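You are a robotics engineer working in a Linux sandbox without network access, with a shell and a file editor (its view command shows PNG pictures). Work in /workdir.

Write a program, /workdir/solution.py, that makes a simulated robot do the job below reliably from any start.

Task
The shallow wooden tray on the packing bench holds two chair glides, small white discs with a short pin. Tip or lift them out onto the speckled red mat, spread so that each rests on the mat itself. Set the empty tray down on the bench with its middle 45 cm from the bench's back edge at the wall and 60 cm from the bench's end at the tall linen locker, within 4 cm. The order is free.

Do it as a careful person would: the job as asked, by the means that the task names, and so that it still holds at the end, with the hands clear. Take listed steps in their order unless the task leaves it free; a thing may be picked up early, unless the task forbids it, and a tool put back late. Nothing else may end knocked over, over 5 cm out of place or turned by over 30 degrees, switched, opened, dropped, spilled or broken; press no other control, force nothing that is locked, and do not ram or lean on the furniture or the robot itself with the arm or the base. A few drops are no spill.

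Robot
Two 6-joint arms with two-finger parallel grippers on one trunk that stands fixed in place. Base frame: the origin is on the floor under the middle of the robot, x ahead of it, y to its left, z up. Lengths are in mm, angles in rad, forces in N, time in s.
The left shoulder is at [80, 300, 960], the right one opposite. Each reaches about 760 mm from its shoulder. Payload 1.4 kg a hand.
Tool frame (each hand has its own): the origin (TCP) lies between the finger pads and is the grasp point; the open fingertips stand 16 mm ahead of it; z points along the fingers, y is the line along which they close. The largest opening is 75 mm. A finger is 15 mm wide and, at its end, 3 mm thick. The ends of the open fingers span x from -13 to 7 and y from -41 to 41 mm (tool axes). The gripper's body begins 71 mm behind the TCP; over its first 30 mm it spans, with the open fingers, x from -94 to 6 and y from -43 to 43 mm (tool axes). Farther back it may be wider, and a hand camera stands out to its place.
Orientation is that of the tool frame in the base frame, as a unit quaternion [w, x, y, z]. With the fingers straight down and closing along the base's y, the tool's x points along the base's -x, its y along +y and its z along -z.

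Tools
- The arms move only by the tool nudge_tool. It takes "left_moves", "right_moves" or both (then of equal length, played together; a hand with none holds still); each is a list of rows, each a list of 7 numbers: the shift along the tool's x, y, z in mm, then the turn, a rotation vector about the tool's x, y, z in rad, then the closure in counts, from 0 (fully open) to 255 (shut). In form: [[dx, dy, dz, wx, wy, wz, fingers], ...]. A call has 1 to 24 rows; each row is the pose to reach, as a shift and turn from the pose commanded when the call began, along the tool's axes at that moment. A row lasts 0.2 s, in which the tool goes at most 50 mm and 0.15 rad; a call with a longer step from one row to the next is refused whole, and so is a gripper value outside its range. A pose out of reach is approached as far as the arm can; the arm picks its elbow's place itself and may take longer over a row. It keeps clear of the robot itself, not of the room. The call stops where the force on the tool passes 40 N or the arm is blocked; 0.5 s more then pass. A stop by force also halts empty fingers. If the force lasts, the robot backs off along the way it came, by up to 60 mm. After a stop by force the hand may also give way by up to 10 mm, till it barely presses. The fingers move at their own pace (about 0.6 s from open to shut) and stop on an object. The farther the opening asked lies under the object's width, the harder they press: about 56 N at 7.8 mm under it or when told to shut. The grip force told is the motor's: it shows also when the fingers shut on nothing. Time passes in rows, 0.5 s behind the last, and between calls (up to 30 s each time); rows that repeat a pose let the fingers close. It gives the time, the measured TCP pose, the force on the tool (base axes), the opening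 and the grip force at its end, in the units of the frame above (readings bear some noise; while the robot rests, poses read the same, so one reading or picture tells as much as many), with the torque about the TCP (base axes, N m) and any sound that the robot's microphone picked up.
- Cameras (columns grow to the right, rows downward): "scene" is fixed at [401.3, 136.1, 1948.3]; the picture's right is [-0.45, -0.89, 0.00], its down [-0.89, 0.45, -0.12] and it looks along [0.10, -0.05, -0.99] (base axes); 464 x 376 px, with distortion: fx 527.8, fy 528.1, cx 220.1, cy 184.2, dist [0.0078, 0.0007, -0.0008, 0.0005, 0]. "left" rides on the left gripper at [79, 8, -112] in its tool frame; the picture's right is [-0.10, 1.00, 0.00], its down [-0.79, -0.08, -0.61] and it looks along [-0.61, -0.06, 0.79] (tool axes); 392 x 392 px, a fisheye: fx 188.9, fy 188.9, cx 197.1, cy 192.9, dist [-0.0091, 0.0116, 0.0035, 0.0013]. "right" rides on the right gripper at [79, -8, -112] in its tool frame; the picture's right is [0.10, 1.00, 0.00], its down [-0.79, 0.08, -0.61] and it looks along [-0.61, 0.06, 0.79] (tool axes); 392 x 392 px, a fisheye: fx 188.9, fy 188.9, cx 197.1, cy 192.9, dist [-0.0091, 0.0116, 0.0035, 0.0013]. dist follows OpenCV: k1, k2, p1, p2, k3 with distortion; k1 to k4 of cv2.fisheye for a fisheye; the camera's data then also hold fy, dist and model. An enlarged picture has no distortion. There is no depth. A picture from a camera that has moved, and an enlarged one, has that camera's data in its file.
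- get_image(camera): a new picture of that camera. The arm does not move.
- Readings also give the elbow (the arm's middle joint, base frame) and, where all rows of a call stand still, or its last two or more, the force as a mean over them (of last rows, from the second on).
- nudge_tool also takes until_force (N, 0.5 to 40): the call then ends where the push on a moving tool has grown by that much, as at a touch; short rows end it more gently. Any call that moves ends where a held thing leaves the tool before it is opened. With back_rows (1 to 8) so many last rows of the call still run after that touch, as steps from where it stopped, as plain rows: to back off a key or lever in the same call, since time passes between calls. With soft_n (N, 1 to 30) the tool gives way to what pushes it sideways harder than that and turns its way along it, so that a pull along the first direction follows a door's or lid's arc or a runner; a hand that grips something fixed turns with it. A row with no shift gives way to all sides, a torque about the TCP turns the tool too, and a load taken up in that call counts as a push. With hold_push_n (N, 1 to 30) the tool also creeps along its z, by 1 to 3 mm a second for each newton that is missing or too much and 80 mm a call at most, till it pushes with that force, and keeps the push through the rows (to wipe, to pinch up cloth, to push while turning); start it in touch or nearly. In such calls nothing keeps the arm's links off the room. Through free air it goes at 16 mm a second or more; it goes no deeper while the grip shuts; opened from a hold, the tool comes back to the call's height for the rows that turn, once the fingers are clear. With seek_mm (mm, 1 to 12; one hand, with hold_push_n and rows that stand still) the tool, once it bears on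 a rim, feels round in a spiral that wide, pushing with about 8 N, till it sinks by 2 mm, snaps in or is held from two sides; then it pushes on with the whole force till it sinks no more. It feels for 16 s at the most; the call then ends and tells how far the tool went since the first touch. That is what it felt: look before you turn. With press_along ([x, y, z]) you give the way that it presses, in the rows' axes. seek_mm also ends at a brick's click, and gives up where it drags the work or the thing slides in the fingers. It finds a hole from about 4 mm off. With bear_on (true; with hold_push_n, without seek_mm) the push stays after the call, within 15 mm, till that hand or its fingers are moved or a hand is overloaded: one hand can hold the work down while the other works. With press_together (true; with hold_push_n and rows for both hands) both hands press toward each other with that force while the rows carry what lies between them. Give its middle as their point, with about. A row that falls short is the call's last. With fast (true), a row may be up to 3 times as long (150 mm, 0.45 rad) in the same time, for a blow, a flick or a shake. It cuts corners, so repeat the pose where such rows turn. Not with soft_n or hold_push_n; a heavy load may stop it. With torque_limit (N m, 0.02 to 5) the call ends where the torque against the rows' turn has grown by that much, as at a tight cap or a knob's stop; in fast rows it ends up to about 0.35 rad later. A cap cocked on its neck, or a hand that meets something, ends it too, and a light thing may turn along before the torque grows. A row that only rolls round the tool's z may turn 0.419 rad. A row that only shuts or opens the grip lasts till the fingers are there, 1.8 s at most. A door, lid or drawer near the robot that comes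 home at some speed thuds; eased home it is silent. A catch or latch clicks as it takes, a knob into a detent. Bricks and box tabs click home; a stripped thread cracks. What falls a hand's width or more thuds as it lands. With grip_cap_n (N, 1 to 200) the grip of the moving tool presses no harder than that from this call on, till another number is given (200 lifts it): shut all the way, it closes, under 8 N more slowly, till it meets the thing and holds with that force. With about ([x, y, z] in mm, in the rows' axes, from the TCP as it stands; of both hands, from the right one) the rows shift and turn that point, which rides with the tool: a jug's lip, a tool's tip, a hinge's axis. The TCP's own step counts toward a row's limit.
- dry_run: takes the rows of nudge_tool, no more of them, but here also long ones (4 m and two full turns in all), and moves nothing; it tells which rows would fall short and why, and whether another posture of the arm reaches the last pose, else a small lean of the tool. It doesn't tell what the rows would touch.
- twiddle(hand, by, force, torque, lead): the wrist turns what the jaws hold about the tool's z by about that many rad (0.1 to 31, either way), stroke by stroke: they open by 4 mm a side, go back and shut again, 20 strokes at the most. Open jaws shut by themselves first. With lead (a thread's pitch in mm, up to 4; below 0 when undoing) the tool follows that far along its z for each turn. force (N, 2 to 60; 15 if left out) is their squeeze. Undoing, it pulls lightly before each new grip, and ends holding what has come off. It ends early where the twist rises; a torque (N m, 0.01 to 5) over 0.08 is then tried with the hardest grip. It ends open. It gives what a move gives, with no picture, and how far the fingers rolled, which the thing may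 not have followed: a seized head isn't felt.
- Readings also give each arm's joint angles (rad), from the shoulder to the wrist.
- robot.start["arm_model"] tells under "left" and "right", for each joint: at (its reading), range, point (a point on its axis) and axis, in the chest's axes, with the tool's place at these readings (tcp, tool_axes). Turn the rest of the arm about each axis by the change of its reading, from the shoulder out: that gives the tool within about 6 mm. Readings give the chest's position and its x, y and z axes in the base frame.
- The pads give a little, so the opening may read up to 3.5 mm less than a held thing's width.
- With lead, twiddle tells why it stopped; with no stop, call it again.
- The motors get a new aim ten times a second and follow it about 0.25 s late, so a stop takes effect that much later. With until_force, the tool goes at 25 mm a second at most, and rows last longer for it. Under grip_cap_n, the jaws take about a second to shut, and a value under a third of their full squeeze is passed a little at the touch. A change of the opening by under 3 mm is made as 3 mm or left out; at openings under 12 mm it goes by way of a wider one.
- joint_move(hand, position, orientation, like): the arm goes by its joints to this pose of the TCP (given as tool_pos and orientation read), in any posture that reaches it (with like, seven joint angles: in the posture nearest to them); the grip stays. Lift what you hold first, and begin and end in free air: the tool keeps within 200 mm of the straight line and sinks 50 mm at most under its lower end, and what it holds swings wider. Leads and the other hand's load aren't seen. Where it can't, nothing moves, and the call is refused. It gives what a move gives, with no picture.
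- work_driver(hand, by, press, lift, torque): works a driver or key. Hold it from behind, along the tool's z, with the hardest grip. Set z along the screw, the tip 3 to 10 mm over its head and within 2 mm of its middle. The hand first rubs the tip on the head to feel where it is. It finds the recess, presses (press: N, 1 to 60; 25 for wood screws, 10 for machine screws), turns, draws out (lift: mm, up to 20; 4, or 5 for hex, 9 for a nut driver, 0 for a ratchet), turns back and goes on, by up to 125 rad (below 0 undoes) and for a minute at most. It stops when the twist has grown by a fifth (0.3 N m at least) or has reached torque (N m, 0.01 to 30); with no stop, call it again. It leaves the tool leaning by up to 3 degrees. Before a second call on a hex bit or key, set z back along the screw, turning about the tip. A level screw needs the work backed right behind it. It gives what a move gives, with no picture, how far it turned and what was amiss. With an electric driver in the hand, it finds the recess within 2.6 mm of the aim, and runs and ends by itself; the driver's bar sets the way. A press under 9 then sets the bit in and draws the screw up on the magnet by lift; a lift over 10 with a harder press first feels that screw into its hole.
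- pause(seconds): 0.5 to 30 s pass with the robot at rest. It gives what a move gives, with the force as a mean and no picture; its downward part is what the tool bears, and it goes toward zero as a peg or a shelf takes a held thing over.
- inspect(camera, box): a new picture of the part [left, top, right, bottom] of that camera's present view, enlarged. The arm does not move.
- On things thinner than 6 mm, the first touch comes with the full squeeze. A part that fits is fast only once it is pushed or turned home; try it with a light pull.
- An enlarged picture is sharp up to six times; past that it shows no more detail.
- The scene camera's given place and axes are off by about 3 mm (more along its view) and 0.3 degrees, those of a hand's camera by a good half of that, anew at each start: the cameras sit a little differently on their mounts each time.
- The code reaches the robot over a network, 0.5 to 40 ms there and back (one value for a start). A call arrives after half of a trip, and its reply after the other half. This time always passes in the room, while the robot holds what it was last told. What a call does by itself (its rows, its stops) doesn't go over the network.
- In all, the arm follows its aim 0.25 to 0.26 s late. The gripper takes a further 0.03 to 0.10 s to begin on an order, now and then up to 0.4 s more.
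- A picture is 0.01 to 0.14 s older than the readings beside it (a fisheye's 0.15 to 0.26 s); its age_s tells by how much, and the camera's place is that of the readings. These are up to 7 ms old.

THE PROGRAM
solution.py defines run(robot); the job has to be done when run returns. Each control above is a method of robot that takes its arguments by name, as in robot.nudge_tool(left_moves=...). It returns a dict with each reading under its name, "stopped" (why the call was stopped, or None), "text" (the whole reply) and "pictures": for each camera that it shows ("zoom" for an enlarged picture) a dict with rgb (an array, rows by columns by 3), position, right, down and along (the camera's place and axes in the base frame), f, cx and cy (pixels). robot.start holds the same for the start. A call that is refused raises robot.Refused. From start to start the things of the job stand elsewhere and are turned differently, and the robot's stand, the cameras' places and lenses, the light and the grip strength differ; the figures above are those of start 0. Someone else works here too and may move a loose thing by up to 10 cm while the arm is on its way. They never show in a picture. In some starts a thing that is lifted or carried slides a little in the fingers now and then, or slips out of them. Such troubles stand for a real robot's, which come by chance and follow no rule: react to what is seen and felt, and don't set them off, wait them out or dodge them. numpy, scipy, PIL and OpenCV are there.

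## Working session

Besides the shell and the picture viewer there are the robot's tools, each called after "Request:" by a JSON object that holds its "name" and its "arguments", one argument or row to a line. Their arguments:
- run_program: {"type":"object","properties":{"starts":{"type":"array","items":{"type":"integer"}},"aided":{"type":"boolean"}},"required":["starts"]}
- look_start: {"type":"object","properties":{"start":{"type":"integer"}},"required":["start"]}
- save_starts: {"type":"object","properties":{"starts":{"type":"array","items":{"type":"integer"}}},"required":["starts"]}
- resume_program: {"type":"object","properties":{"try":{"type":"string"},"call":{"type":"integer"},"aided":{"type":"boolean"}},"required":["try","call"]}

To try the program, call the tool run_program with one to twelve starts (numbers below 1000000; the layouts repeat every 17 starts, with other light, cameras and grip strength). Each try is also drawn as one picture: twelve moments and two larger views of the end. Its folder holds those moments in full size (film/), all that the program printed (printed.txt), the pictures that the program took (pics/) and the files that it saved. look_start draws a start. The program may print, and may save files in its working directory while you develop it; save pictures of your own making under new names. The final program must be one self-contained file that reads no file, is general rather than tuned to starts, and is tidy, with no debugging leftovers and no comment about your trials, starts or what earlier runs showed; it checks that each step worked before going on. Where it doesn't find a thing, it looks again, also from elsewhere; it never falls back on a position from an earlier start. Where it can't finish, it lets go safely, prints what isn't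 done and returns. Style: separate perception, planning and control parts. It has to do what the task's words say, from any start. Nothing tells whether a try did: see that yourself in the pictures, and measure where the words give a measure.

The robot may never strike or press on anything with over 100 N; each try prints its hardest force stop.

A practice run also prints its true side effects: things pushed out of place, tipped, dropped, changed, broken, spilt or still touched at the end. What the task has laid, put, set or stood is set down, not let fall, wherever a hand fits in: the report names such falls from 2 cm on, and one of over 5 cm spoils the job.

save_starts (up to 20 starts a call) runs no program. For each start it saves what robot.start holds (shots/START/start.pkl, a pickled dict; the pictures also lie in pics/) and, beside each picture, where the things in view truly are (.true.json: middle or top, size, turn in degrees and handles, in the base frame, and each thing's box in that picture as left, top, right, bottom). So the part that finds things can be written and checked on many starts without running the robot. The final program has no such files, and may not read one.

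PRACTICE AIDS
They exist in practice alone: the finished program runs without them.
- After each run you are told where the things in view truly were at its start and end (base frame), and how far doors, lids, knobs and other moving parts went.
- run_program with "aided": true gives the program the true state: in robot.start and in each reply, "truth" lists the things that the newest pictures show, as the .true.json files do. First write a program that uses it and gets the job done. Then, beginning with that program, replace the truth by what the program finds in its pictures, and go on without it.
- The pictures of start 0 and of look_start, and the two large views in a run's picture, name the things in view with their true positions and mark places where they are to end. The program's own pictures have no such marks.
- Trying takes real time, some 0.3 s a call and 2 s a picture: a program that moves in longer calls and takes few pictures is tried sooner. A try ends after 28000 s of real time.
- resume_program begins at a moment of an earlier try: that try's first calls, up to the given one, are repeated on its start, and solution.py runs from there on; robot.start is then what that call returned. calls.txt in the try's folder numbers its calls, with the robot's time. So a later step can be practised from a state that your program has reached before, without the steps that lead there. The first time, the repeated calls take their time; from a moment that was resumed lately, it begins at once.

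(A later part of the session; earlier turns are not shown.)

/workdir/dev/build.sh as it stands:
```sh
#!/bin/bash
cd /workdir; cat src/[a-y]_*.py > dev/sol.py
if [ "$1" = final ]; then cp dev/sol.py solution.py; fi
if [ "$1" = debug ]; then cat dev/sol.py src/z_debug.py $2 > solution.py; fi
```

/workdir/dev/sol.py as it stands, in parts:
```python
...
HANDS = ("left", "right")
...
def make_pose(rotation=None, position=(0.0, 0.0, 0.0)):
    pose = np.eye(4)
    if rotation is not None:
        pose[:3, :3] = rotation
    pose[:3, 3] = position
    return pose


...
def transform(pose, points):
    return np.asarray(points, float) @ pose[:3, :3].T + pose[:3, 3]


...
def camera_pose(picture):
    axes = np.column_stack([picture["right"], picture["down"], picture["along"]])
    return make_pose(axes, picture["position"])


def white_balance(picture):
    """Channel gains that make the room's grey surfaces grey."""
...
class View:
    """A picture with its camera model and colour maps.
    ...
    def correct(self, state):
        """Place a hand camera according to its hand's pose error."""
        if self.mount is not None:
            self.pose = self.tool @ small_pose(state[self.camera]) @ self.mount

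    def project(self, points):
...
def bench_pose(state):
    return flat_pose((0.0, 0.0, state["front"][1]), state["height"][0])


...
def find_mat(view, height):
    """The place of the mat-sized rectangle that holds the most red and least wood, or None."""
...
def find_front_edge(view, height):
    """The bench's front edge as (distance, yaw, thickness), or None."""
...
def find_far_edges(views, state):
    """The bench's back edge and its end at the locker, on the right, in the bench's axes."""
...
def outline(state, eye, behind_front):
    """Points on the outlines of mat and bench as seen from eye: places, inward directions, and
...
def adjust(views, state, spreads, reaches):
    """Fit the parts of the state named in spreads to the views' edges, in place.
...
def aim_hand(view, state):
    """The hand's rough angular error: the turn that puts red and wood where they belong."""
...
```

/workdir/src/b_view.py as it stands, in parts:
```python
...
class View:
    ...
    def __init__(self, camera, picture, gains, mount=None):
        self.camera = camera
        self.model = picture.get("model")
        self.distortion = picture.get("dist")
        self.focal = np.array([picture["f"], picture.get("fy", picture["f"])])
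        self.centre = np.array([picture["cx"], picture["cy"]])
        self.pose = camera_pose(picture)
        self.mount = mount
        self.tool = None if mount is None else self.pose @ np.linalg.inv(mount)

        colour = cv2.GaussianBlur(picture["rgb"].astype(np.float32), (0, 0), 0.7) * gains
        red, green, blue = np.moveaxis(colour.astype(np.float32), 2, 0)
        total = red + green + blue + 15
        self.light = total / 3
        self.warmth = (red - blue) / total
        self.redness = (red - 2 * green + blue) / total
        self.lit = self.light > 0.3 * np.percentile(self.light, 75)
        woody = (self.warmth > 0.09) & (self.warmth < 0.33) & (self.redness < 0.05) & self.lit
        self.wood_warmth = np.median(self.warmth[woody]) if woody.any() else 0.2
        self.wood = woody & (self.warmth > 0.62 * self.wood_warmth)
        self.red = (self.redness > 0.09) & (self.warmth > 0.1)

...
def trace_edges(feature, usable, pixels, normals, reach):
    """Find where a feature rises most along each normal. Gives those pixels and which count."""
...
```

```bash
cd /workdir && cat src/c_survey.py && cat dev/t_scene.py
```

```text
# ---------------------------------------------------------------------------------------------
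# Perception: bench, mat and hand poses
#
# The state is a dict of arrays: "height" of the bench's top, its "front" edge (distance, yaw,
# thickness), its "back" edge and its "end" at the locker in the bench's axes, the "mat"
# (x, y, yaw), and each hand's pose error (rotation vector and shift in the tool's axes).
# ---------------------------------------------------------------------------------------------

def bench_pose(state):
    return flat_pose((0.0, 0.0, state["front"][1]), state["height"][0])


def box_mean(image, size):
    return cv2.blur(image, (round(size[1]), round(size[0])), borderType=cv2.BORDER_CONSTANT)


def best_place(score_at, centre, reach, yaws, step):
    """Search places (x, y, yaw) around centre for the best score that score_at gives a grid."""
    best = (-np.inf, None)
    for yaw in yaws:
        grid = plane_grid(centre, yaw, (reach + 95, reach + 70), step, 0.0)
        score = score_at(grid)
        score[np.linalg.norm(grid[..., :2] - centre[:2], axis=-1) > reach] = -np.inf
        index = np.unravel_index(score.argmax(), score.shape)
        if score[index] > best[0]:
            best = (score[index], np.array([*grid[index][:2], yaw]))
    return best


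def coarse_to_fine(score_at, centre, reach, step):
    yaws = np.radians(np.arange(-90, 90, 5))
    _, place = best_place(lambda grid: score_at(grid, step), centre, reach, yaws, step)
    yaws = place[2] + np.radians(np.arange(-4, 4.1, 1))
    return best_place(lambda grid: score_at(grid, 1.0), place, 3 * step, yaws, 1.0)


def find_mat(view, height):
    """The place of the mat-sized rectangle that holds the most red and least wood, or None."""
    top = (height + MAT_HEIGHT / 2) * UP
    votes = view.red.astype(np.float32) - view.wood
    area = np.array(WORK_AREA)
    grid = plane_grid(area.mean(axis=1), 0.0, np.ptp(area, axis=1) / 2, 5.0, 0.0)
    density = box_mean(view.sample(view.red, grid + top), (20, 20))
    rough = grid[np.unravel_index(density.argmax(), density.shape)]

    def score_at(grid, step):
        return box_mean(view.sample(votes, grid + top), MAT_SIZE / step)

    score, place = coarse_to_fine(score_at, rough, 70.0, 3.0)
    return place if score > 0.45 else None


def wood_borders(view, pose, along, across):
    """Along lines across the bench (in the plane of pose), where wood begins and where it ends.

    The lines run in the x direction of pose at the y values given by along.
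    """
    x, y = np.meshgrid(across, along)
    points = transform(pose, np.stack([x, y, np.zeros_like(x)], axis=-1))
    wood = ndimage.binary_opening(view.sample(view.wood, points) > 0.5, np.ones((1, 5)))
    labels, count = ndimage.label(wood)
    if count:
        sizes = np.bincount(labels.ravel())[1:]
        wood = np.isin(labels, 1 + np.flatnonzero(sizes > 0.1 * sizes.max()))
    seen = view.sample(view.lit, points) > 0.5
    first, last = wood.argmax(axis=1), len(across) - 1 - wood[:, ::-1].argmax(axis=1)
    lines = np.arange(len(along))
    borders = []
    for index, outside in ((first, first - 4), (last, last + 4)):
        valid = (wood.any(axis=1) & (outside >= 0) & (outside < len(across))
                 & seen[lines, np.clip(outside, 0, len(across) - 1)])
        borders.append(np.column_stack([across[index], along])[valid])
    return borders


def most_common(values, tolerance):
    """The value that most others lie near, and how many do."""
    if len(values) == 0:
        return 0.0, 0
    near = np.abs(values[:, None] - values) < tolerance
    group = near[near.sum(axis=1).argmax()]
    return np.median(values[group]), group.sum()


def find_front_edge(view, height):
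    """The bench's front edge as (distance, yaw, thickness), or None."""
    points, _ = wood_borders(view, make_pose(position=height * UP),
                             np.arange(-500.0, 700.0, 10.0), np.arange(250.0, 900.0, 2.0))
    lines = [(*most_common(points @ direction(yaw)[:2], 5.0), yaw)
             for yaw in np.radians(np.arange(-25, 25.1, 0.5))]
    distance, votes, yaw = max(lines, key=lambda line: line[1])
    if votes < 12:
        return None
    before = max(0.0, distance - view.eye @ direction(yaw))
    lower_edge = before * USUAL_TOP_THICKNESS / (view.eye[2] - height)
    return np.array([distance + lower_edge, yaw, USUAL_TOP_THICKNESS])


def find_far_edges(views, state):
    """The bench's back edge and its end at the locker, on the right, in the bench's axes."""
    pose, front = bench_pose(state), state["front"][0]
    sideways = pose @ make_pose(turn(np.pi / 2 * UP))
    backs, ends = [], []
    for view in views:
        middle = view.eye[1]
        backs += list(wood_borders(view, pose, np.arange(middle - 450, middle + 300, 8.0),
                                   np.arange(front, front + 900, 3.0))[1][:, 0])
        ends += list(wood_borders(view, sideways, -np.arange(front + 10, front + 450, 8.0),
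                                  np.arange(-900.0, 300.0, 3.0))[0][:, 0])
    (back, back_votes), (end, end_votes) = (most_common(np.array(v), 10.0) for v in (backs, ends))
    if min(back_votes, end_votes) < 12:
        return None
    return {"back": np.array([back]), "end": np.array([end])}


def outline(state, eye, behind_front):
    """Points on the outlines of mat and bench as seen from eye: places, inward directions, and
    which belong to the mat. Of a side that faces the eye, the lower edge is the outline."""
    height, (front, _, thickness) = state["height"][0], state["front"]
    mat, outward = rectangle_points(state["mat"], MAT_SIZE, height, np.linspace(-0.75, 0.75, 12))
    mat[:, 2] += MAT_HEIGHT * (((eye - mat) * outward).sum(axis=1) < 0)

    end = state["end"][0] if "end" in state else -300.0
    along = end + np.linspace(15, 950, 50)
    edges = [(front, along, 0.0 if behind_front else -thickness, (1, 0, 0))]
    if "back" in state:
        back = state["back"][0]
        edges.append((back, end + np.linspace(15, 600, 40), 0.0, (-1, 0, 0)))
        edges.append((np.linspace(front + 15, back - 15, 30), end, 0.0, (0, 1, 0)))
    lines = [np.column_stack(np.broadcast_arrays(*edge[:3])) for edge in edges]
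    inward = np.vstack([np.tile(edge[3], (len(line), 1)) for edge, line in zip(edges, lines)])
    pose = bench_pose(state)
    points = np.vstack([mat, transform(pose, np.vstack(lines))])
    inward = np.vstack([-outward, inward @ pose[:3, :3].T])
    return points, inward, np.arange(len(points)) < len(mat)


def match_outline(view, state, reach):
    """Match the outline to a view's colour edges. Gives a function for the misfits in pixels."""
    view.correct(state)
    eye = view.eye.copy()
    behind_front = eye @ direction(state["front"][1]) > state["front"][0]
    points, inward, on_mat = outline(state, eye, behind_front)
    pixels = view.project(points)
    tangents = view.project(points + np.cross(inward, UP)) - pixels
    normals = unit(tangents[:, ::-1] * (1, -1))
    normals *= np.sign(((view.project(points + inward) - pixels) * normals).sum(axis=1))[:, None]
    edges, found = pixels.copy(), np.zeros(len(points), bool)
    for feature, usable, part in ((view.redness, view.lit | view.red, on_mat),
                                  (view.warmth, view.lit & ~view.red, ~on_mat)):
        edges[part], found[part] = trace_edges(feature, usable, pixels[part], normals[part], reach)

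    def misfit(trial):
        view.correct(trial)
        now = view.project(outline(trial, eye, behind_front)[0][found])
        return ((now - edges[found]) * normals[found]).sum(axis=1)

    return misfit


def adjust(views, state, spreads, reaches):
    """Fit the parts of the state named in spreads to the views' edges, in place.

    The spreads tell how far each value may plausibly be off. Gives the number of outline points
    that agree with each view.
    """
    names = list(spreads)
    prior = np.concatenate([state[name] for name in names])
    spread = np.concatenate([spreads[name] for name in names])
    splits = np.cumsum([len(spreads[name]) for name in names])[:-1]

    def state_at(change):
        return {**state, **dict(zip(names, np.split(prior + change * spread, splits)))}

    change = np.zeros(len(prior))
    for reach in reaches:
        misfits = [match_outline(view, state_at(change), reach) for view in views]
        softness = reach / 4

        def residuals(change):
            trial = state_at(change)
            errors = np.concatenate([misfit(trial) for misfit in misfits])
            robust = np.sign(errors) * softness * np.sqrt(np.log1p((errors / softness) ** 2))
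            return np.concatenate([robust / max(0.8, softness / 2), change])

        change = least_squares(residuals, change, max_nfev=5).x
    state.update(state_at(change))
    return [int((np.abs(misfit(state)) < 1.0).sum()) for misfit in misfits]


def aim_hand(view, state):
    """The hand's rough angular error: the turn that puts red and wood where they belong."""
    height = state["height"][0]
    shares = np.linspace(-0.8, 0.8, 5)
    edge = np.column_stack([np.full(30, state["front"][0]), np.linspace(-250, 450, 30),
                            np.zeros(30)])
    edge = transform(bench_pose(state), edge)
    inward = direction(state["front"][1])
    tests = [(view.red, rectangle_points(state["mat"], MAT_SIZE - 20, height + 5, shares)[0], 1),
             (view.red, rectangle_points(state["mat"], MAT_SIZE + 30, height + 5, shares)[0], -1),
             (view.wood, edge + 5 * inward, 1),
             (view.wood, edge - 12 * inward - state["front"][2] * UP, -1)]
    steps = np.radians(np.arange(-9, 9.1, 1.5))
    turns = np.stack(np.meshgrid(steps, steps, steps), axis=-1).reshape(-1, 3)
    undo = Rotation.from_rotvec(-turns @ view.tool[:3, :3].T).as_matrix()
    view.correct({view.camera: np.zeros(6)})
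    score = -3 * (turns ** 2).sum(axis=1)
    pivot = view.tool[:3, 3]
    for mask, points, sign in tests:
        seen_as = np.einsum("tij,pj->tpi", undo, points - pivot) + pivot
        blurred = cv2.GaussianBlur(mask.astype(np.float32), (0, 0), 1.5)
        score += sign * view.sample(blurred, seen_as).mean(axis=1)
    return np.concatenate([turns[score.argmax()], np.zeros(3)])

import pickle,json,time,glob
from sol import *
np.set_printoptions(precision=1,suppress=True,linewidth=200)
for s in list(range(17))+list(range(100,120)):
    d=pickle.load(open(f'../shots/{s}/start.pkl','rb')); p=d['pictures']['scene']
    T={t['name']:t for t in json.load(open(f'../shots/{s}/pics/000_scene.true.json'))['things']}
    t0=time.time(); v=View('scene',p,white_balance(p))
    m=find_mat(v,860); f=find_front_edge(v,860)
    st={'height':np.array([860.]),'front':f,'mat':m}
    tm=T['scouring pad']; b=T['packing bench']['top']
    e=lambda m:np.r_[m[:2]-tm['centre'][:2],np.degrees(wrap(m[2]-np.radians(tm['yaw']),np.pi))]
    if m is None or f is None: print(s,'FAIL',m,f); continue
    n=adjust([v],st,{'front':[20,.05,1],'mat':[10,10,.1]},(4,2))
    print(s,round(v.wood_warmth,2),e(m),e(st['mat']),'front',np.array([f[0]-b[0]+100,np.degrees(f[1]),st['front'][0]-b[0]+100,np.degrees(st['front'][1])]),'slope %.2f'%((b[0]-100-v.eye[0])/(v.eye[2]-860)),n,round(time.time()-t0,2))
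```

```bash
cd /workdir && cat solution.py && cat dev/kin.py && cat dev/montage.py
```

```text
import pickle, numpy as np
from scipy.spatial.transform import Rotation as Rot
np.set_printoptions(precision=1,suppress=True)
LOG=[]
def tool(heading,pitch,roll=0):
    return Rot.from_euler('z',heading).as_matrix()@Rot.from_euler('y',-pitch).as_matrix()@np.diag([-1.,1,-1])@Rot.from_euler('z',roll).as_matrix()
def pose(r,h):
    w,x,y,z=r[h+'_orientation']
    return np.array(r[h+'_tool_pos']),Rot.from_quat([x,y,z,w]).as_matrix()
class B:
    def __init__(s,robot): s.robot=robot; s.r=robot.start; LOG.append(('start',{},robot.start))
    def call(s,name,**k):
        r=getattr(s.robot,name)(**k)
        if 'left_tool_pos' in r: s.r=r
        LOG.append((name,k,dict(r,last={a:b for a,b in s.r.items() if a not in('pictures','truth')})))
        return r
    def go(s,h,p,R,grip=0,step=30,hold=1,**k):
        p0,R0=pose(s.r,h)
        d=R0.T@(np.array(p)-p0); w=Rot.from_matrix(R0.T@R).as_rotvec()
        n=int(max(1,np.ceil(np.linalg.norm(d)/step),np.ceil(np.linalg.norm(w)/0.1)))
        rows=[[*map(float,d*(i+1)/n),*map(float,w*(i+1)/n),grip] for i in range(n)]
        rows+=[rows[-1]]*hold
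        r=s.call('nudge_tool',**{h+'_moves':rows},**k)
        p1,R1=pose(r,h); print('go',h,np.array(p,float),'err',p1-p,np.degrees(Rot.from_matrix(R1@R.T).as_rotvec()),'F',r[h+'_wrist_force'],'w',r[h+'_width'],r['stopped'] or '')
        return r
    def zoom(s,p,half):
        c=s.robot.start['pictures']['scene']; v=np.array(p)-c['position']
        u=c['cx']+c['f']*v@c['right']/(v@c['along']); w=c['cy']+c['f']*v@c['down']/(v@c['along'])
        u=np.clip(u,half,464-half); w=np.clip(w,half,376-half)
        return s.call('inspect',camera='scene',box=[int(u-half),int(w-half),int(u+half),int(w+half)])
def save(): pickle.dump(LOG,open('log.pkl','wb'))
def run(robot):
    b=B(robot)
    T=robot.start['truth']
    g=sorted([np.array(t['centre']) for t in T if t['name']=='chair glide'],key=lambda p:-p[1])
    def jm(h,P,R):
        x,y,z,w=Rot.from_matrix(R).as_quat()
        r=b.call('joint_move',hand=h,position=list(map(float,P)),orientation=[float(v) for v in (w,x,y,z)])
        b.call('pause',seconds=0.5)
    for h,sg in (('left',1),('right',-1)):
        p,R=pose(b.r,h)
        if p[2]<950: b.go(h,[360,sg*300,990],tool(0,0.15))
        jm(h,[290,sg*330,1040],tool(0,0.2))
    b.call('get_image',camera='scene')
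    mat=[np.array(t['centre']) for t in T if t['name']=='scouring pad'][0]
    b.zoom((g[0]+g[1])/2,55); b.zoom(mat,55)
    jm('right',[480,-170,1130],tool(0.3,np.radians(38)))
    b.call('get_image',camera='right')
    jm('right',[290,-330,1040],tool(0,0.2))
    jm('left',[480,150,1130],tool(-0.35,np.radians(38)))
    b.call('get_image',camera='left')
    G=g[1]; hd=np.arctan2(G[1]-300,G[0]-60)
    b.go('left',G+[-30,10,90],tool(hd,np.radians(43)),160)
    b.call('get_image',camera='left')
    b.go('left',G+[-10,5,55],tool(hd,np.radians(45)),160)
    b.call('get_image',camera='left')
    b.call('inspect',camera='left',box=[140,90,250,200])
    b.go('left',G+[-30,10,90],tool(hd,np.radians(43)),160)
    c=(g[0]+g[1])/2
    b.go('left',c+[-20,75,70],tool(0,np.radians(38)),100)
    b.call('get_image',camera='left')
    save()
import numpy as np
from scipy.spatial.transform import Rotation as Rot
from scipy.optimize import least_squares
class Arm:
    def __init__(s,m,chest):
        s.at=np.array(m['at']); s.rng=np.array(m['range']); s.pt=np.array(m['point'])+chest
        s.ax=np.array(m['axis']); s.tcp=np.array(m['tcp'])+chest; s.R=np.array(m['tool_axes']).T
    def fk(s,q):
        R=np.eye(3); t=np.zeros(3)
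        for i in range(7):
            if not s.ax[i].any(): continue
            Ri=Rot.from_rotvec(s.ax[i]/np.linalg.norm(s.ax[i])*(q[i]-s.at[i])).as_matrix()
            t=t+R@(s.pt[i]-Ri@s.pt[i]); R=R@Ri
        return R@s.tcp+t,R@s.R
    def ik(s,p,R,q0=None):
        idx=[0,1,3,4,5,6]; q=(s.at if q0 is None else q0).copy()
        def f(x):
            q[idx]=x; pp,RR=s.fk(q)
            return np.r_[pp-p,200*Rot.from_matrix(R.T@RR).as_rotvec()]
        r=least_squares(f,np.clip(q[idx],s.rng[idx,0]+1e-3,s.rng[idx,1]-1e-3),bounds=(s.rng[idx,0],s.rng[idx,1]))
        q[idx]=r.x
        return q,np.linalg.norm(r.fun)
def tool(heading,pitch,roll=0):
    R0=np.diag([-1.,1,-1])
    return Rot.from_euler('z',heading).as_matrix()@Rot.from_euler('y',-pitch).as_matrix()@R0@Rot.from_euler('z',roll).as_matrix()
import pickle,cv2,numpy as np,sys
L=pickle.load(open(sys.argv[1]+'/log.pkl','rb'))
ims=[]
for i,(n,k,r) in enumerate(L):
    if n=='start': continue
    for c,p in r.get('pictures',{}).items():
        c=np.zeros((392,470,3),np.uint8); im=p['rgb'][:392,:470,::-1]; c[:im.shape[0],:im.shape[1]]=im
        cv2.putText(c,str(i),(5,20),0,0.7,(0,255,0),2); ims.append(c)
if len(sys.argv)>2: ims=ims[int(sys.argv[2]):int(sys.argv[3])]
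while len(ims)%3: ims.append(ims[0]*0)
cv2.imwrite('/workdir/view/a.png',np.vstack([np.hstack(ims[i:i+3]) for i in range(0,len(ims),3)]))
```

```bash
cd /workdir && python3 dev/montage.py runs/007_start17 && python3 - <<'E'
import pickle
L=pickle.load(open('runs/007_start17/log.pkl','rb'))
for i,(n,k,r) in enumerate(L):
    print(i,n,{a:b for a,b in k.items() if 'moves' not in a},list(r.get('pictures',{})))
print(L[0][2]['truth'][0])
print([t['name'] for t in L[0][2]['truth']])
print({k:v for k,v in L[0][2]['pictures']['left'].items() if k!='rgb'})
print({k:v for k,v in L[0][2]['pictures']['scene'].items() if k!='rgb'})
E
```

```text
0 start {} ['scene', 'right', 'left']
1 nudge_tool {} []
2 joint_move {'hand': 'left', 'position': [290.0, 330.0, 1040.0], 'orientation': [0.09983341664682815, 0.0, 0.9950041652780257, 0.0]} []
3 pause {'seconds': 0.5} []
4 nudge_tool {} []
5 joint_move {'hand': 'right', 'position': [290.0, -330.0, 1040.0], 'orientation': [0.09983341664682815, 0.0, 0.9950041652780257, 0.0]} []
6 pause {'seconds': 0.5} []
7 get_image {'camera': 'scene'} ['scene']
8 inspect {'camera': 'scene', 'box': [175, 97, 285, 207]} ['zoom']
9 inspect {'camera': 'scene', 'box': [259, 107, 369, 217]} ['zoom']
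10 joint_move {'hand': 'right', 'position': [480.0, -170.0, 1130.0], 'orientation': [0.32191237502425074, -0.14129653015665955, 0.9349014212038876, 0.0486522969949538]} []
11 pause {'seconds': 0.5} []
12 get_image {'camera': 'right'} ['right']
13 joint_move {'hand': 'right', 'position': [290.0, -330.0, 1040.0], 'orientation': [0.09983341664682815, 0.0, 0.9950041652780257, 0.0]} []
14 pause {'seconds': 0.5} []
15 joint_move {'hand': 'left', 'position': [480.0, 150.0, 1130.0], 'orientation': [0.3205956019162627, 0.1646224782577467, 0.9310772344202379, -0.056684065032319736]} []
16 pause {'seconds': 0.5} []
17 get_image {'camera': 'left'} ['left']
18 nudge_tool {} []
19 get_image {'camera': 'left'} ['left']
20 nudge_tool {} []
21 get_image {'camera': 'left'} ['left']
22 inspect {'camera': 'left', 'box': [140, 90, 250, 200]} ['zoom']
23 nudge_tool {} []
24 nudge_tool {} []
25 get_image {'camera': 'left'} ['left']
{'name': 'chair glide', 'centre': [578.0, 100.0, 871.0], 'size': [20.0, 20.0, 15.0], 'yaw': 90.0, 'tilt': 0, 'foot_top_z': [864.0, 879.0]}
['chair glide', 'scouring pad', 'chair glide', 'capsule dish', 'packing bench', 'rechargeable battery', 'rechargeable battery', 'battery tray', 'rechargeable battery', 'rechargeable battery', 'battery test key', 'battery tester', 'refill beaker', 'tablet drawer', 'soap drawer', 'bag sealer']
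{'position': array([316.2, 305.9, 999.2]), 'right': array([0.1067, 0.9943, 0.0067]), 'down': array([ 0.7912, -0.089 ,  0.6049]), 'along': array([ 0.602 , -0.0593, -0.7963]), 'f': 188.9, 'cx': 197.1, 'cy': 192.9, 'fy': 188.9, 'dist': array([-0.0091,  0.0116,  0.0035,  0.0013]), 'model': 'fisheye', 'age_s': 0.189}
{'position': array([ 243.3,  118.1, 1922.8]), 'right': array([-0.071 , -0.9975,  0.    ]), 'down': array([-0.9678,  0.0689, -0.2423]), 'along': array([ 0.2417, -0.0172, -0.9702]), 'f': 486.4, 'cx': 220.1, 'cy': 184.2, 'fy': 486.6, 'dist': array([ 0.0078,  0.0007, -0.0008,  0.0005,  0.    ]), 'model': 'radial', 'age_s': 0.102}
```

View /workdir/view/a.png

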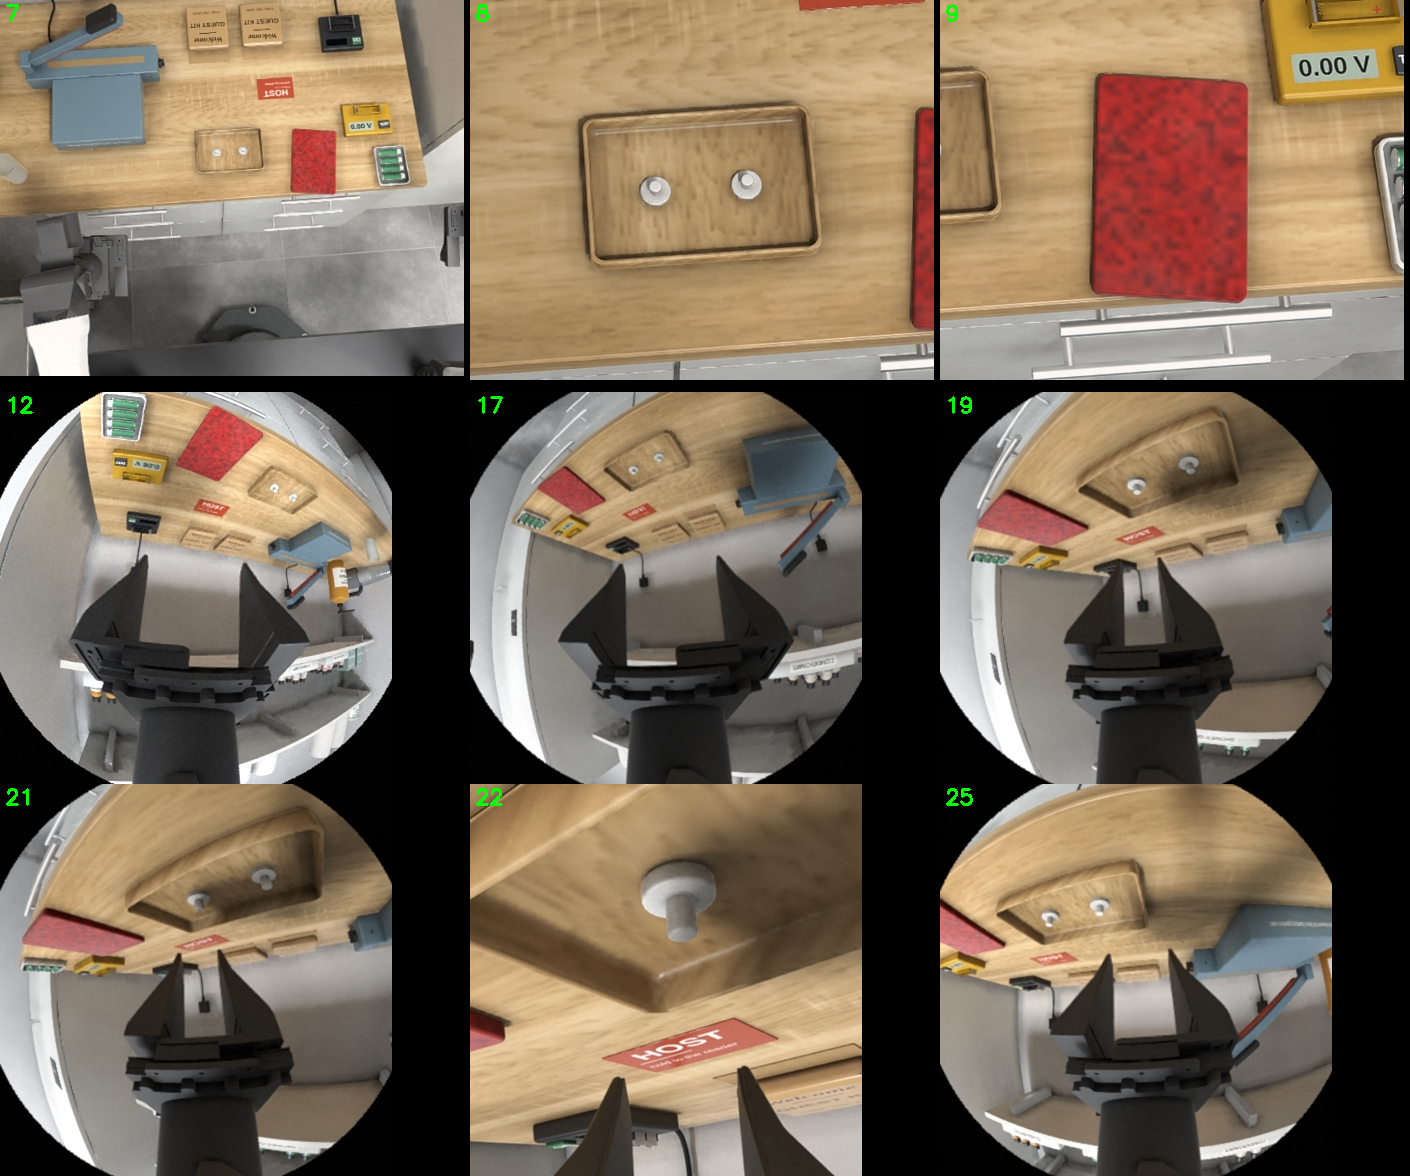

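```bash
cd /workdir && cat > dev/data.py <<'E'
import pickle,json,time,glob,sys
from sol import *
np.set_printoptions(precision=1,suppress=True,linewidth=200)
def tool_pose(r,h):
    w,x,y,z=r[h+'_orientation']
    return make_pose(Rotation.from_quat([x,y,z,w]).as_matrix(),r[h+'_tool_pos'])
def load(run):
    L=pickle.load(open(f'/workdir/runs/{run}/log.pkl','rb'))
    s=L[0][2]
    gains={c:white_balance(p) for c,p in s['pictures'].items()}
    mount={h:np.linalg.inv(tool_pose(s,h))@camera_pose(s['pictures'][h]) for h in HANDS}
    views=[]
    for n,k,r in L[1:]:
        for c,p in r.get('pictures',{}).items():
            cam=k['camera']
            v=View(cam,p,gains[cam],mount.get(cam)); v.rgb=p['rgb']; v.truth=r.get('truth'); v.last=r.get('last')
            views.append(v)
    v0=View('scene',s['pictures']['scene'],gains['scene']); v0.rgb=s['pictures']['scene']['rgb']
    return s,v0,views
def truth(s):
    T={}
    for t in s['truth']: T.setdefault(t['name'],[]).append(t)
    return T
def draw(v,pts,im=None,col=(0,255,0),k=2):
    if im is None: im=cv2.resize(np.ascontiguousarray(v.rgb[:,:,::-1]),None,fx=k,fy=k,interpolation=cv2.INTER_CUBIC)
    for p in v.project(pts):
        if np.abs(p).max()<2000: cv2.circle(im,tuple(np.round((p+.5)*k*16-8).astype(int).tolist()),16,col,-1,cv2.LINE_AA,4)
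    return im
def sheet(ims,n=3,name='a'):
    H=max(i.shape[0] for i in ims); W=max(i.shape[1] for i in ims)
    o=[]
    for i in ims:
        c=np.zeros((H,W,3),np.uint8); c[:i.shape[0],:i.shape[1]]=i; o.append(c)
    while len(o)%n: o.append(o[0]*0)
    cv2.imwrite(f'/workdir/view/{name}.png',np.vstack([np.hstack(o[i:i+n]) for i in range(0,len(o),n)]))
E
cat > dev/t_survey.py <<'E'
from data import *
ims=[]
for n in (17,19,24,27,28,31):
    s,v0,V=load(f'007_start{n}'); T=truth(s); b=T['packing bench'][0]['top']; tm=T['scouring pad'][0]
    t0=time.time()
    st={'height':np.array([860.]),'front':find_front_edge(v0,860),'mat':find_mat(v0,860)}
    adjust([v0],st,{'front':[20,.05,1],'mat':[10,10,.1]},(4,2))
    HS=[.05]*3+[8]*3
    for v in V[3:5]:
        st[v.camera]=aim_hand(v,st); a=st[v.camera].copy()
        c=adjust([v],st,{v.camera:HS},(8,4,2)); v.correct(st)
        print('  ',v.camera,np.degrees(a[:3]),np.degrees(st[v.camera][:3]),st[v.camera][3:],c)
    far=find_far_edges(V[3:5],st); print('  far',far, b[0]+430,b[1]-470)
    st.update(far)
    c=adjust([v0,V[3],V[4]],st,{'height':[10],'front':[10,.03,4],'mat':[5,5,.05],'back':[30],'end':[30],'left':HS,'right':HS},(5,3,2))
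    g=transform(bench_pose(st),[st['back'][0]-450,st['end'][0]+600,0])
    print(n,c,'h',st['height'],'front',st['front'][0]-b[0]+100,np.degrees(st['front'][1]).round(2),st['front'][2].round(1),'mat',st['mat'][:2]-tm['centre'][:2],'goal err',g[:2]-[b[0]-20,b[1]+130],round(time.time()-t0,1))
    for h in HANDS: print('    ',h,np.degrees(st[h][:3]),st[h][3:])
    for v in V[3:5]:
        v.correct(st); ims.append(draw(v,outline(st,v.eye,False)[0],k=1))
sheet(ims,4)
E
dev/build.sh; cd dev && python3 t_survey.py
```

```text
   right [ 0.  -1.5  3. ] [-1. -1.  3.] [ -4.4  -3.6 -11.6] [94]
   left [ 1.5 -3.   3. ] [ 2.2 -2.4  2.7] [ -1.8  17.9 -16.7] [71]
  far {'back': array([1008.1]), 'end': array([-372.])} 1000.0 -370.0
17 [100, 154, 141] h [840.6] front 11.191529751728467 0.19 35.3 mat [ 9.8 -0.4] goal err [16.4 -8.5] 0.4
     left [ 0.9 -1.3  3.3] [-2.  12.1 -8.4]
     right [-0.  -0.2  2.9] [ 1.8 -3.4  5.6]Traceback (most recent call last):
  File "/workdir/dev/t_survey.py", line 7, in <module>
    adjust([v0],st,{'front':[20,.05,1],'mat':[10,10,.1]},(4,2))
    ~~~~~~^^^^^^^^^^^^^^^^^^^^^^^^^^^^^^^^^^^^^^^^^^^^^^^^^^^^^
  File "/workdir/dev/sol.py", line 400, in adjust
    prior = np.concatenate([state[name] for name in names])
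ValueError: all the input arrays must have same number of dimensions, but the array at index 0 has 1 dimension(s) and the array at index 1 has 0 dimension(s)
```

```bash
cd /workdir/dev && python3 - <<'E'
from data import *
ims=[]
for n in (19,24,27):
    s,v0,V=load(f'007_start{n}')
    print(n,v0.eye,find_front_edge(v0,860),find_mat(v0,860),find_front_edge(V[0],860),find_mat(V[0],860),v0.wood_warmth)
    ims+= [v0.rgb[:,:,::-1],V[0].rgb[:,:,::-1],np.dstack([v0.wood*255,v0.lit*100,v0.red*255]).astype(np.uint8)]
sheet(ims,3)
E
```

```text
19 [ 383.5 -596.4 1573.6] [468.1  -0.   35. ] None [474.2   0.   35. ] [ 534.1 -113.5   -1.3] 0.16149065
24 [ 575.7  182.7 1952.6] [472.   0.  35.] [597.6 -10.6  -0.1] [472.   0.  35.] [597.6 -10.6  -0.1] 0.15531701
27 [ 195.6 -347.9 1733.1] [523.1  -0.   35. ] [663.1 -98.   -0.1] [522.6   0.   35. ] [663.1 -98.   -0.1] 0.15295841
```

View /workdir/view/a.png

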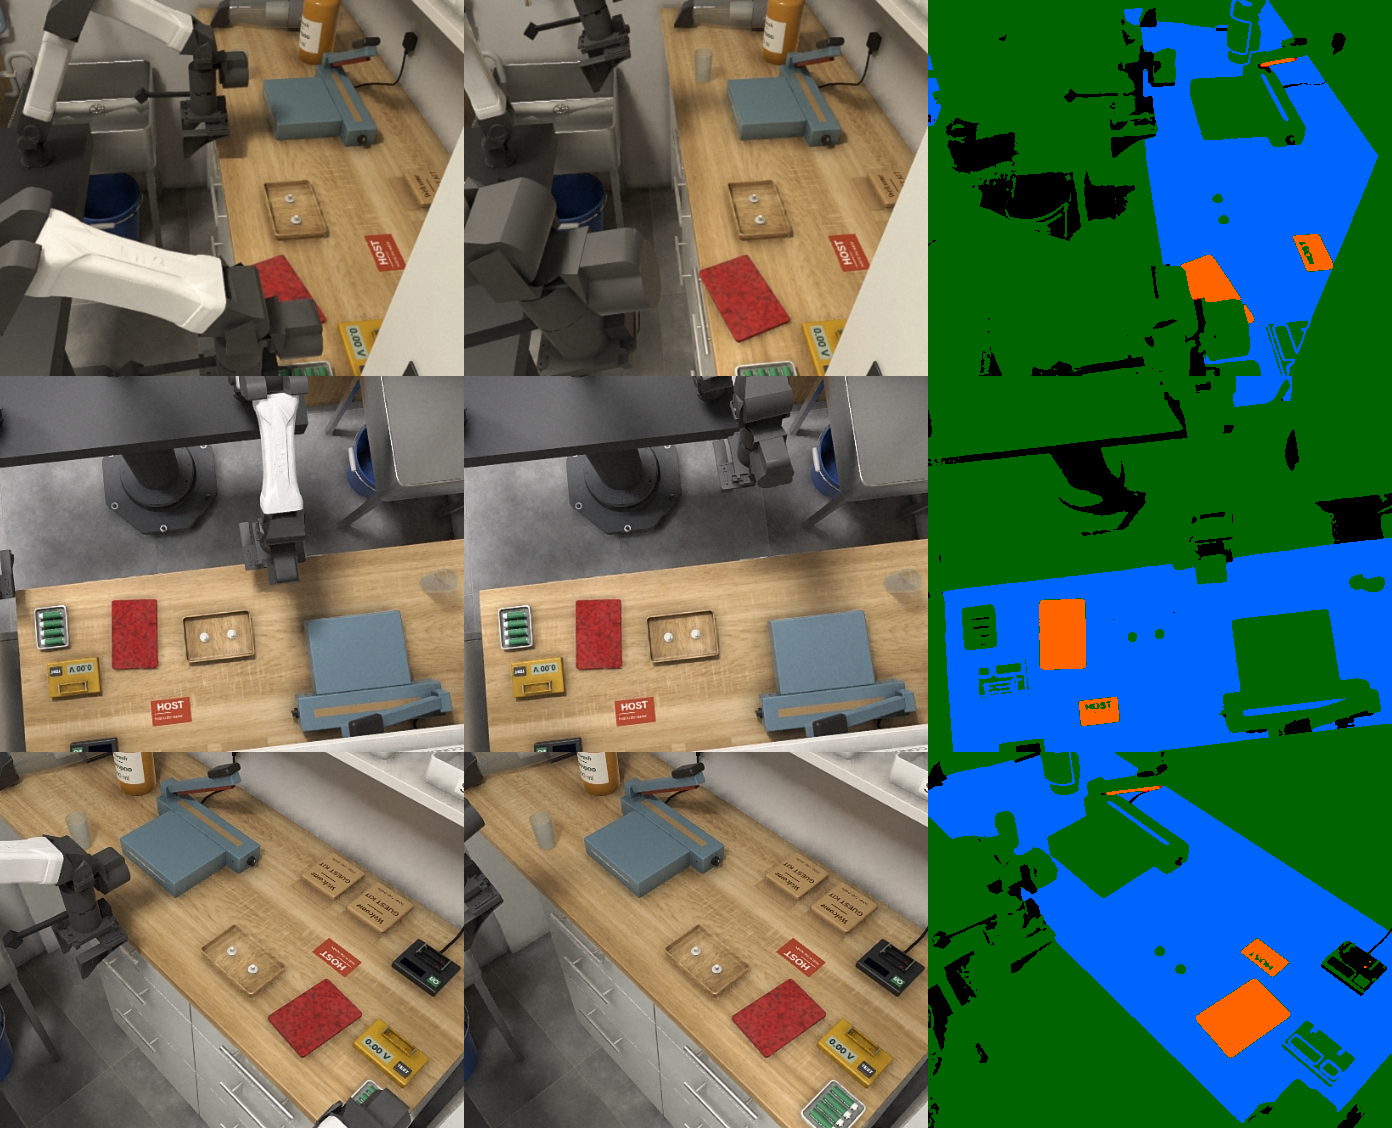

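```bash
cd /workdir/dev && sed -i "s/s,v0,V=load(f'007_start{n}'); T/s,v0,V=load(f'007_start{n}'); v0=V[0]; T/; s/'height':\[10\]/'height':[1]/" t_survey.py && python3 t_survey.py
```

```text
   right [ 0.  -1.5  3. ] [-1.  -1.1  3.1] [ -3.4  -3.8 -11.6] [92]
   left [ 1.5 -3.   3. ] [ 2.1 -2.3  2.8] [ -2.9  18.  -17.5] [71]
  far {'back': array([1008.]), 'end': array([-369.])} 1000.0 -370.0
17 [92, 157, 137] h [859.1] front 7.18255456515908 0.11 34.3 mat [5.9 4.7] goal err [13.1  0.3] 0.4
     left [ 0.7 -1.4  3.3] [ -8.5  12.9 -24.3]
     right [-0.2 -0.5  2.9] [-5.8  2.6 -7.3]
   right [-3.  -3.   1.5] [-1.9 -2.   1.9] [ -3.5   1.9 -16.1] [80]
   left [-1.5  1.5 -1.5] [0.  0.3 0.2] [  1.8  21.5 -16.7] [75]
  far {'back': array([988.]), 'end': array([-312.])} 1000.0 -320.0
19 [72, 141, 132] h [859.3] front 2.084928570609236 -0.13 36.4 mat [-0.4  7.2] goal err [ 2.1 -1.1] 0.4
     left [-0.2  0.5  0.6] [  0.8  20.5 -18.7]
     right [-0.2 -1.7  1.6] [ -3.7  10.9 -18.3]
   right [ 1.5  3.  -1.5] [ 0.7  2.7 -1.6] [  0.   -8.7 -14.4] [96]
   left [0. 0. 0.] [-0.5  0.8 -1.1] [ -3.3   8.5 -23.6] [74]
  far {'back': array([1003.]), 'end': array([-279.])} 1000.0 -270.0
24 [90, 141, 126] h [859.6] front -0.8034320851449479 0.06 28.6 mat [1.3 3.1] goal err [ 9.2 -2.1] 0.4
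     left [-1.3  0.6 -1. ] [ -2.1   4.4 -20.2]
     right [ 1.   2.1 -1.7] [ 2.8 -0.9 -5. ]
   right [ 0.   0.  -1.5] [-0.9 -1.1 -1.5] [  9.   -3.9 -13.8] [98]
   left [0.  1.5 4.5] [0.6 0.2 4. ] [ 14.3  10.2 -10.5] [81]
  far {'back': array([1062.1]), 'end': array([-330.])} 1050.0 -320.0
27 [125, 164, 131] h [858.8] front 3.0530517745955876 0.16 36.5 mat [ 0.8 -2.9] goal err [ 0.3 -7.5] 0.4
     left [0.5 2.1 3.7] [  4.1  11.1 -14.2]
     right [-0.5  0.3 -1.4] [  1.6   0.2 -11.6]
   right [ 0.   0.  -1.5] [-0.8 -0.7 -0.7] [  5.9  -8.2 -12.7] [94]
   left [1.5 0.  1.5] [ 1.5 -1.2  1.7] [  9.5   8.7 -19.5] [74]
  far {'back': array([1015.1]), 'end': array([-375.])} 1000.0 -370.0
28 [69, 156, 135] h [859.2] front 2.095041740938541 0.12 35.4 mat [3.  2.9] goal err [16.9 -8.9] 0.4
     left [ 0.7 -0.   1.6] [  3.7   5.4 -21. ]
     right [ 0.1 -0.  -1.1] [  1.8  -1.6 -12.2]
   right [1.5 3.  0. ] [0.7 2.3 0.1] [  7.  -15.8  -9.2] [97]
   left [-3.   0.  -1.5] [-2.3 -1.   0.9] [ -0.2   4.6 -16. ] [74]
  far {'back': array([1009.4]), 'end': array([-273.])} 1000.0 -270.0
31 [89, 158, 141] h [859.3] front 8.61696797982654 -0.13 35.3 mat [7.7 4. ] goal err [  7.7 -10.5] 0.4
     left [-0.9 -0.1  0.2] [ -3.4  13.5 -12.3]
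     right [ 1.8  3.7 -0.1] [ -0.9 -10.6 -12. ]
```

View /workdir/view/a.png

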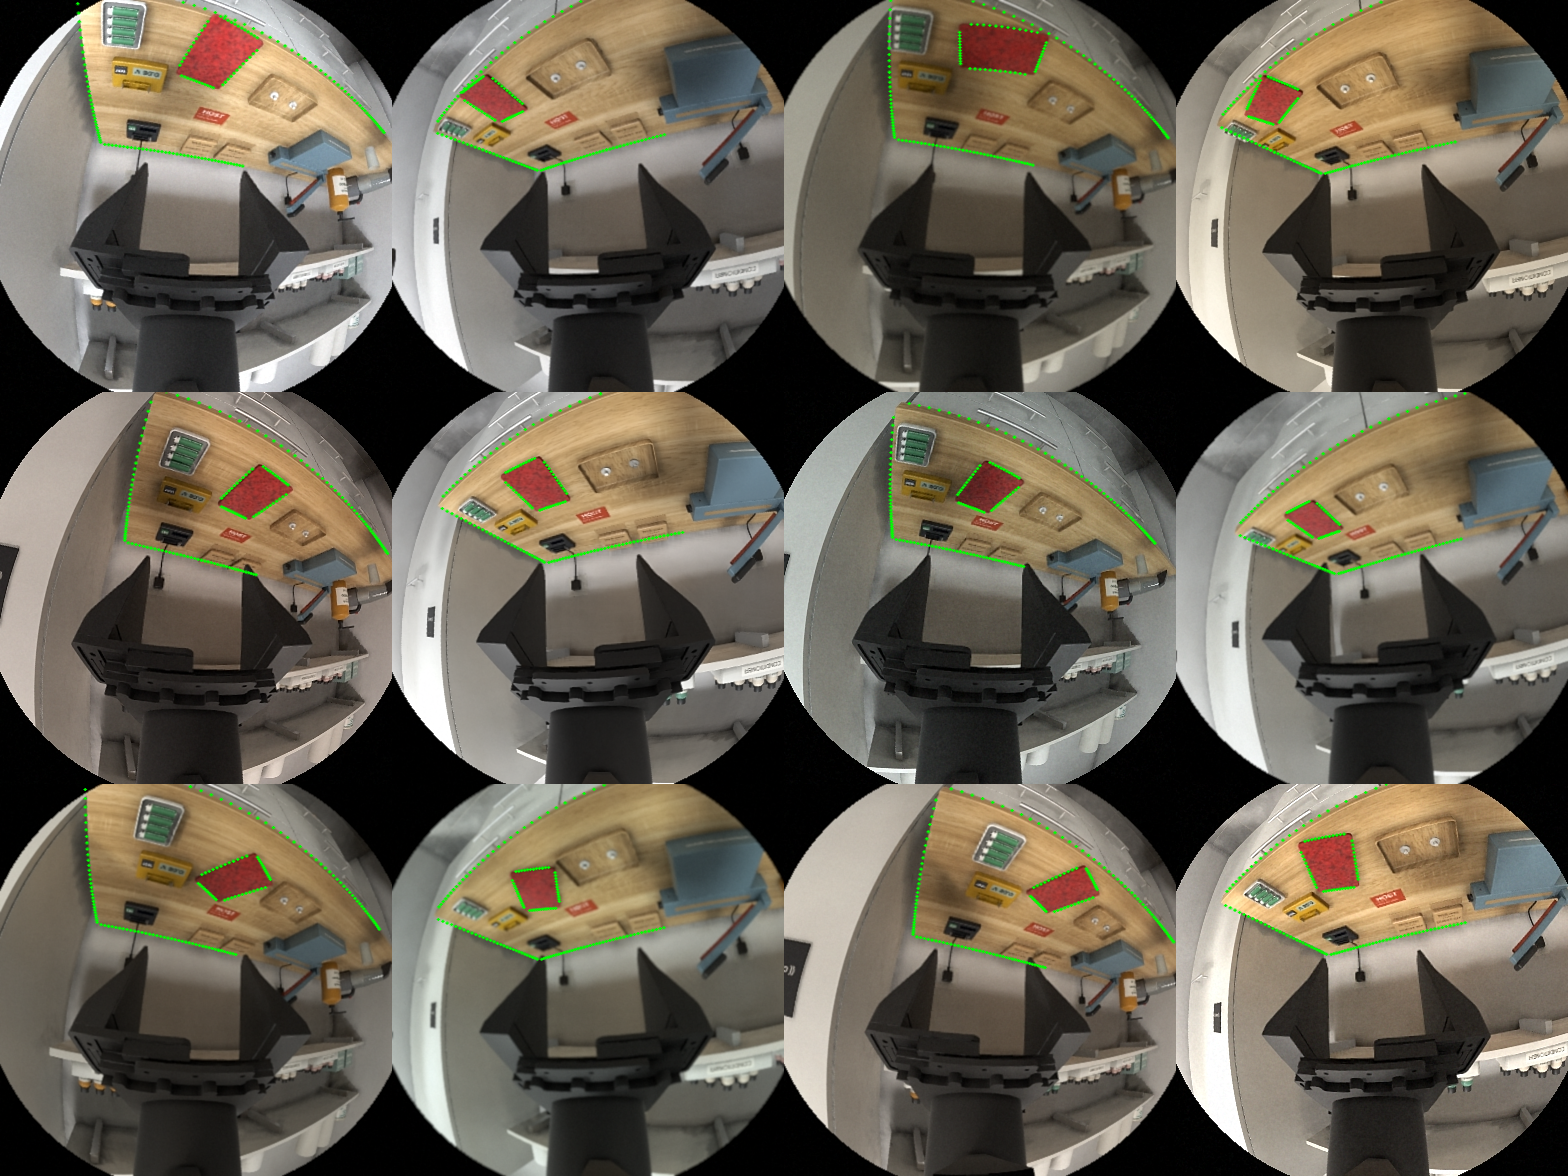

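```bash
cd /workdir && python3 - <<'E'
import re
s=open('src/c_survey.py').read()
s=s.replace("""    for feature, usable, part in ((view.redness, view.lit | view.red, on_mat),
                                  (view.warmth, view.lit & ~view.red, ~on_mat)):
        edges[part], found[part] = trace_edges(feature, usable, pixels[part], normals[part], reach)
""","""    for colour, usable, part in ((view.redness, view.lit | view.red, on_mat),
                                 (view.warmth, view.lit & ~view.red, ~on_mat)):
        feature = colour * view.light / view.wood_light
        edges[part], found[part] = trace_edges(feature, usable, pixels[part], normals[part], reach)
""")
open('src/c_survey.py','w').write(s)
s=open('src/b_view.py').read()
s=s.replace("""        self.wood = woody""","""        self.wood_light = np.median(self.light[woody]) if woody.any() else 120.0
        self.wood = woody""")
open('src/b_view.py','w').write(s)
E
dev/build.sh; cd dev; python3 t_survey.py | grep -v -e far -e '^   [lr]'
```

```text
17 [114, 159, 135] h [859.1] front 7.218515478734616 0.1 35.6 mat [5.1 3.6] goal err [13.2  3.6] 0.4
     left [ 0.9 -2.1  3.5] [ -4.3  10.9 -17.8]
     right [-0.1 -0.8  2.9] [-3.3  2.8 -5. ]
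19 [85, 147, 136] h [859.2] front 2.361825308865434 -0.05 35.7 mat [0.1 8.4] goal err [2.1 5. ] 0.4
     left [ 0.2 -0.1  0.6] [  4.6  22.3 -12.8]
     right [-0.3 -2.1  1.5] [ -2.5  11.9 -14.4]
24 [114, 141, 127] h [859.5] front 0.504878965078774 -0.03 32.0 mat [0.6 2. ] goal err [7.8 1.2] 0.4
     left [-0.6  0.  -0.9] [  1.4   6.5 -13.4]
     right [ 0.7  1.5 -1.5] [ 7.2 -3.1 -0.3]
27 [134, 167, 142] h [858.7] front 2.494757750218696 0.16 36.9 mat [ 0.9 -2.8] goal err [ 0.3 -6.4] 0.4
     left [0.8 2.  3.7] [  5.4  14.2 -12.8]
     right [-0.5  0.3 -1.4] [  2.   -0.6 -12. ]
28 [89, 158, 146] h [859.2] front 3.4985222184083113 -0.22 39.2 mat [2.9 1.2] goal err [ 12.3 -10.4] 0.4
     left [ 2.  -0.   1.6] [  3.4  11.8 -15.4]
     right [ 0.9  0.8 -0.8] [ -2.1   0.6 -13.3]
31 [90, 163, 143] h [859.4] front 8.854662203864905 -0.06 35.6 mat [7.5 4.4] goal err [ 7.7 -4.5] 0.4
     left [-0.7 -0.5  0.2] [-0.3 14.6 -8.5]
     right [ 1.7  3.2 -0.2] [ 1.7 -8.1 -7. ]
```

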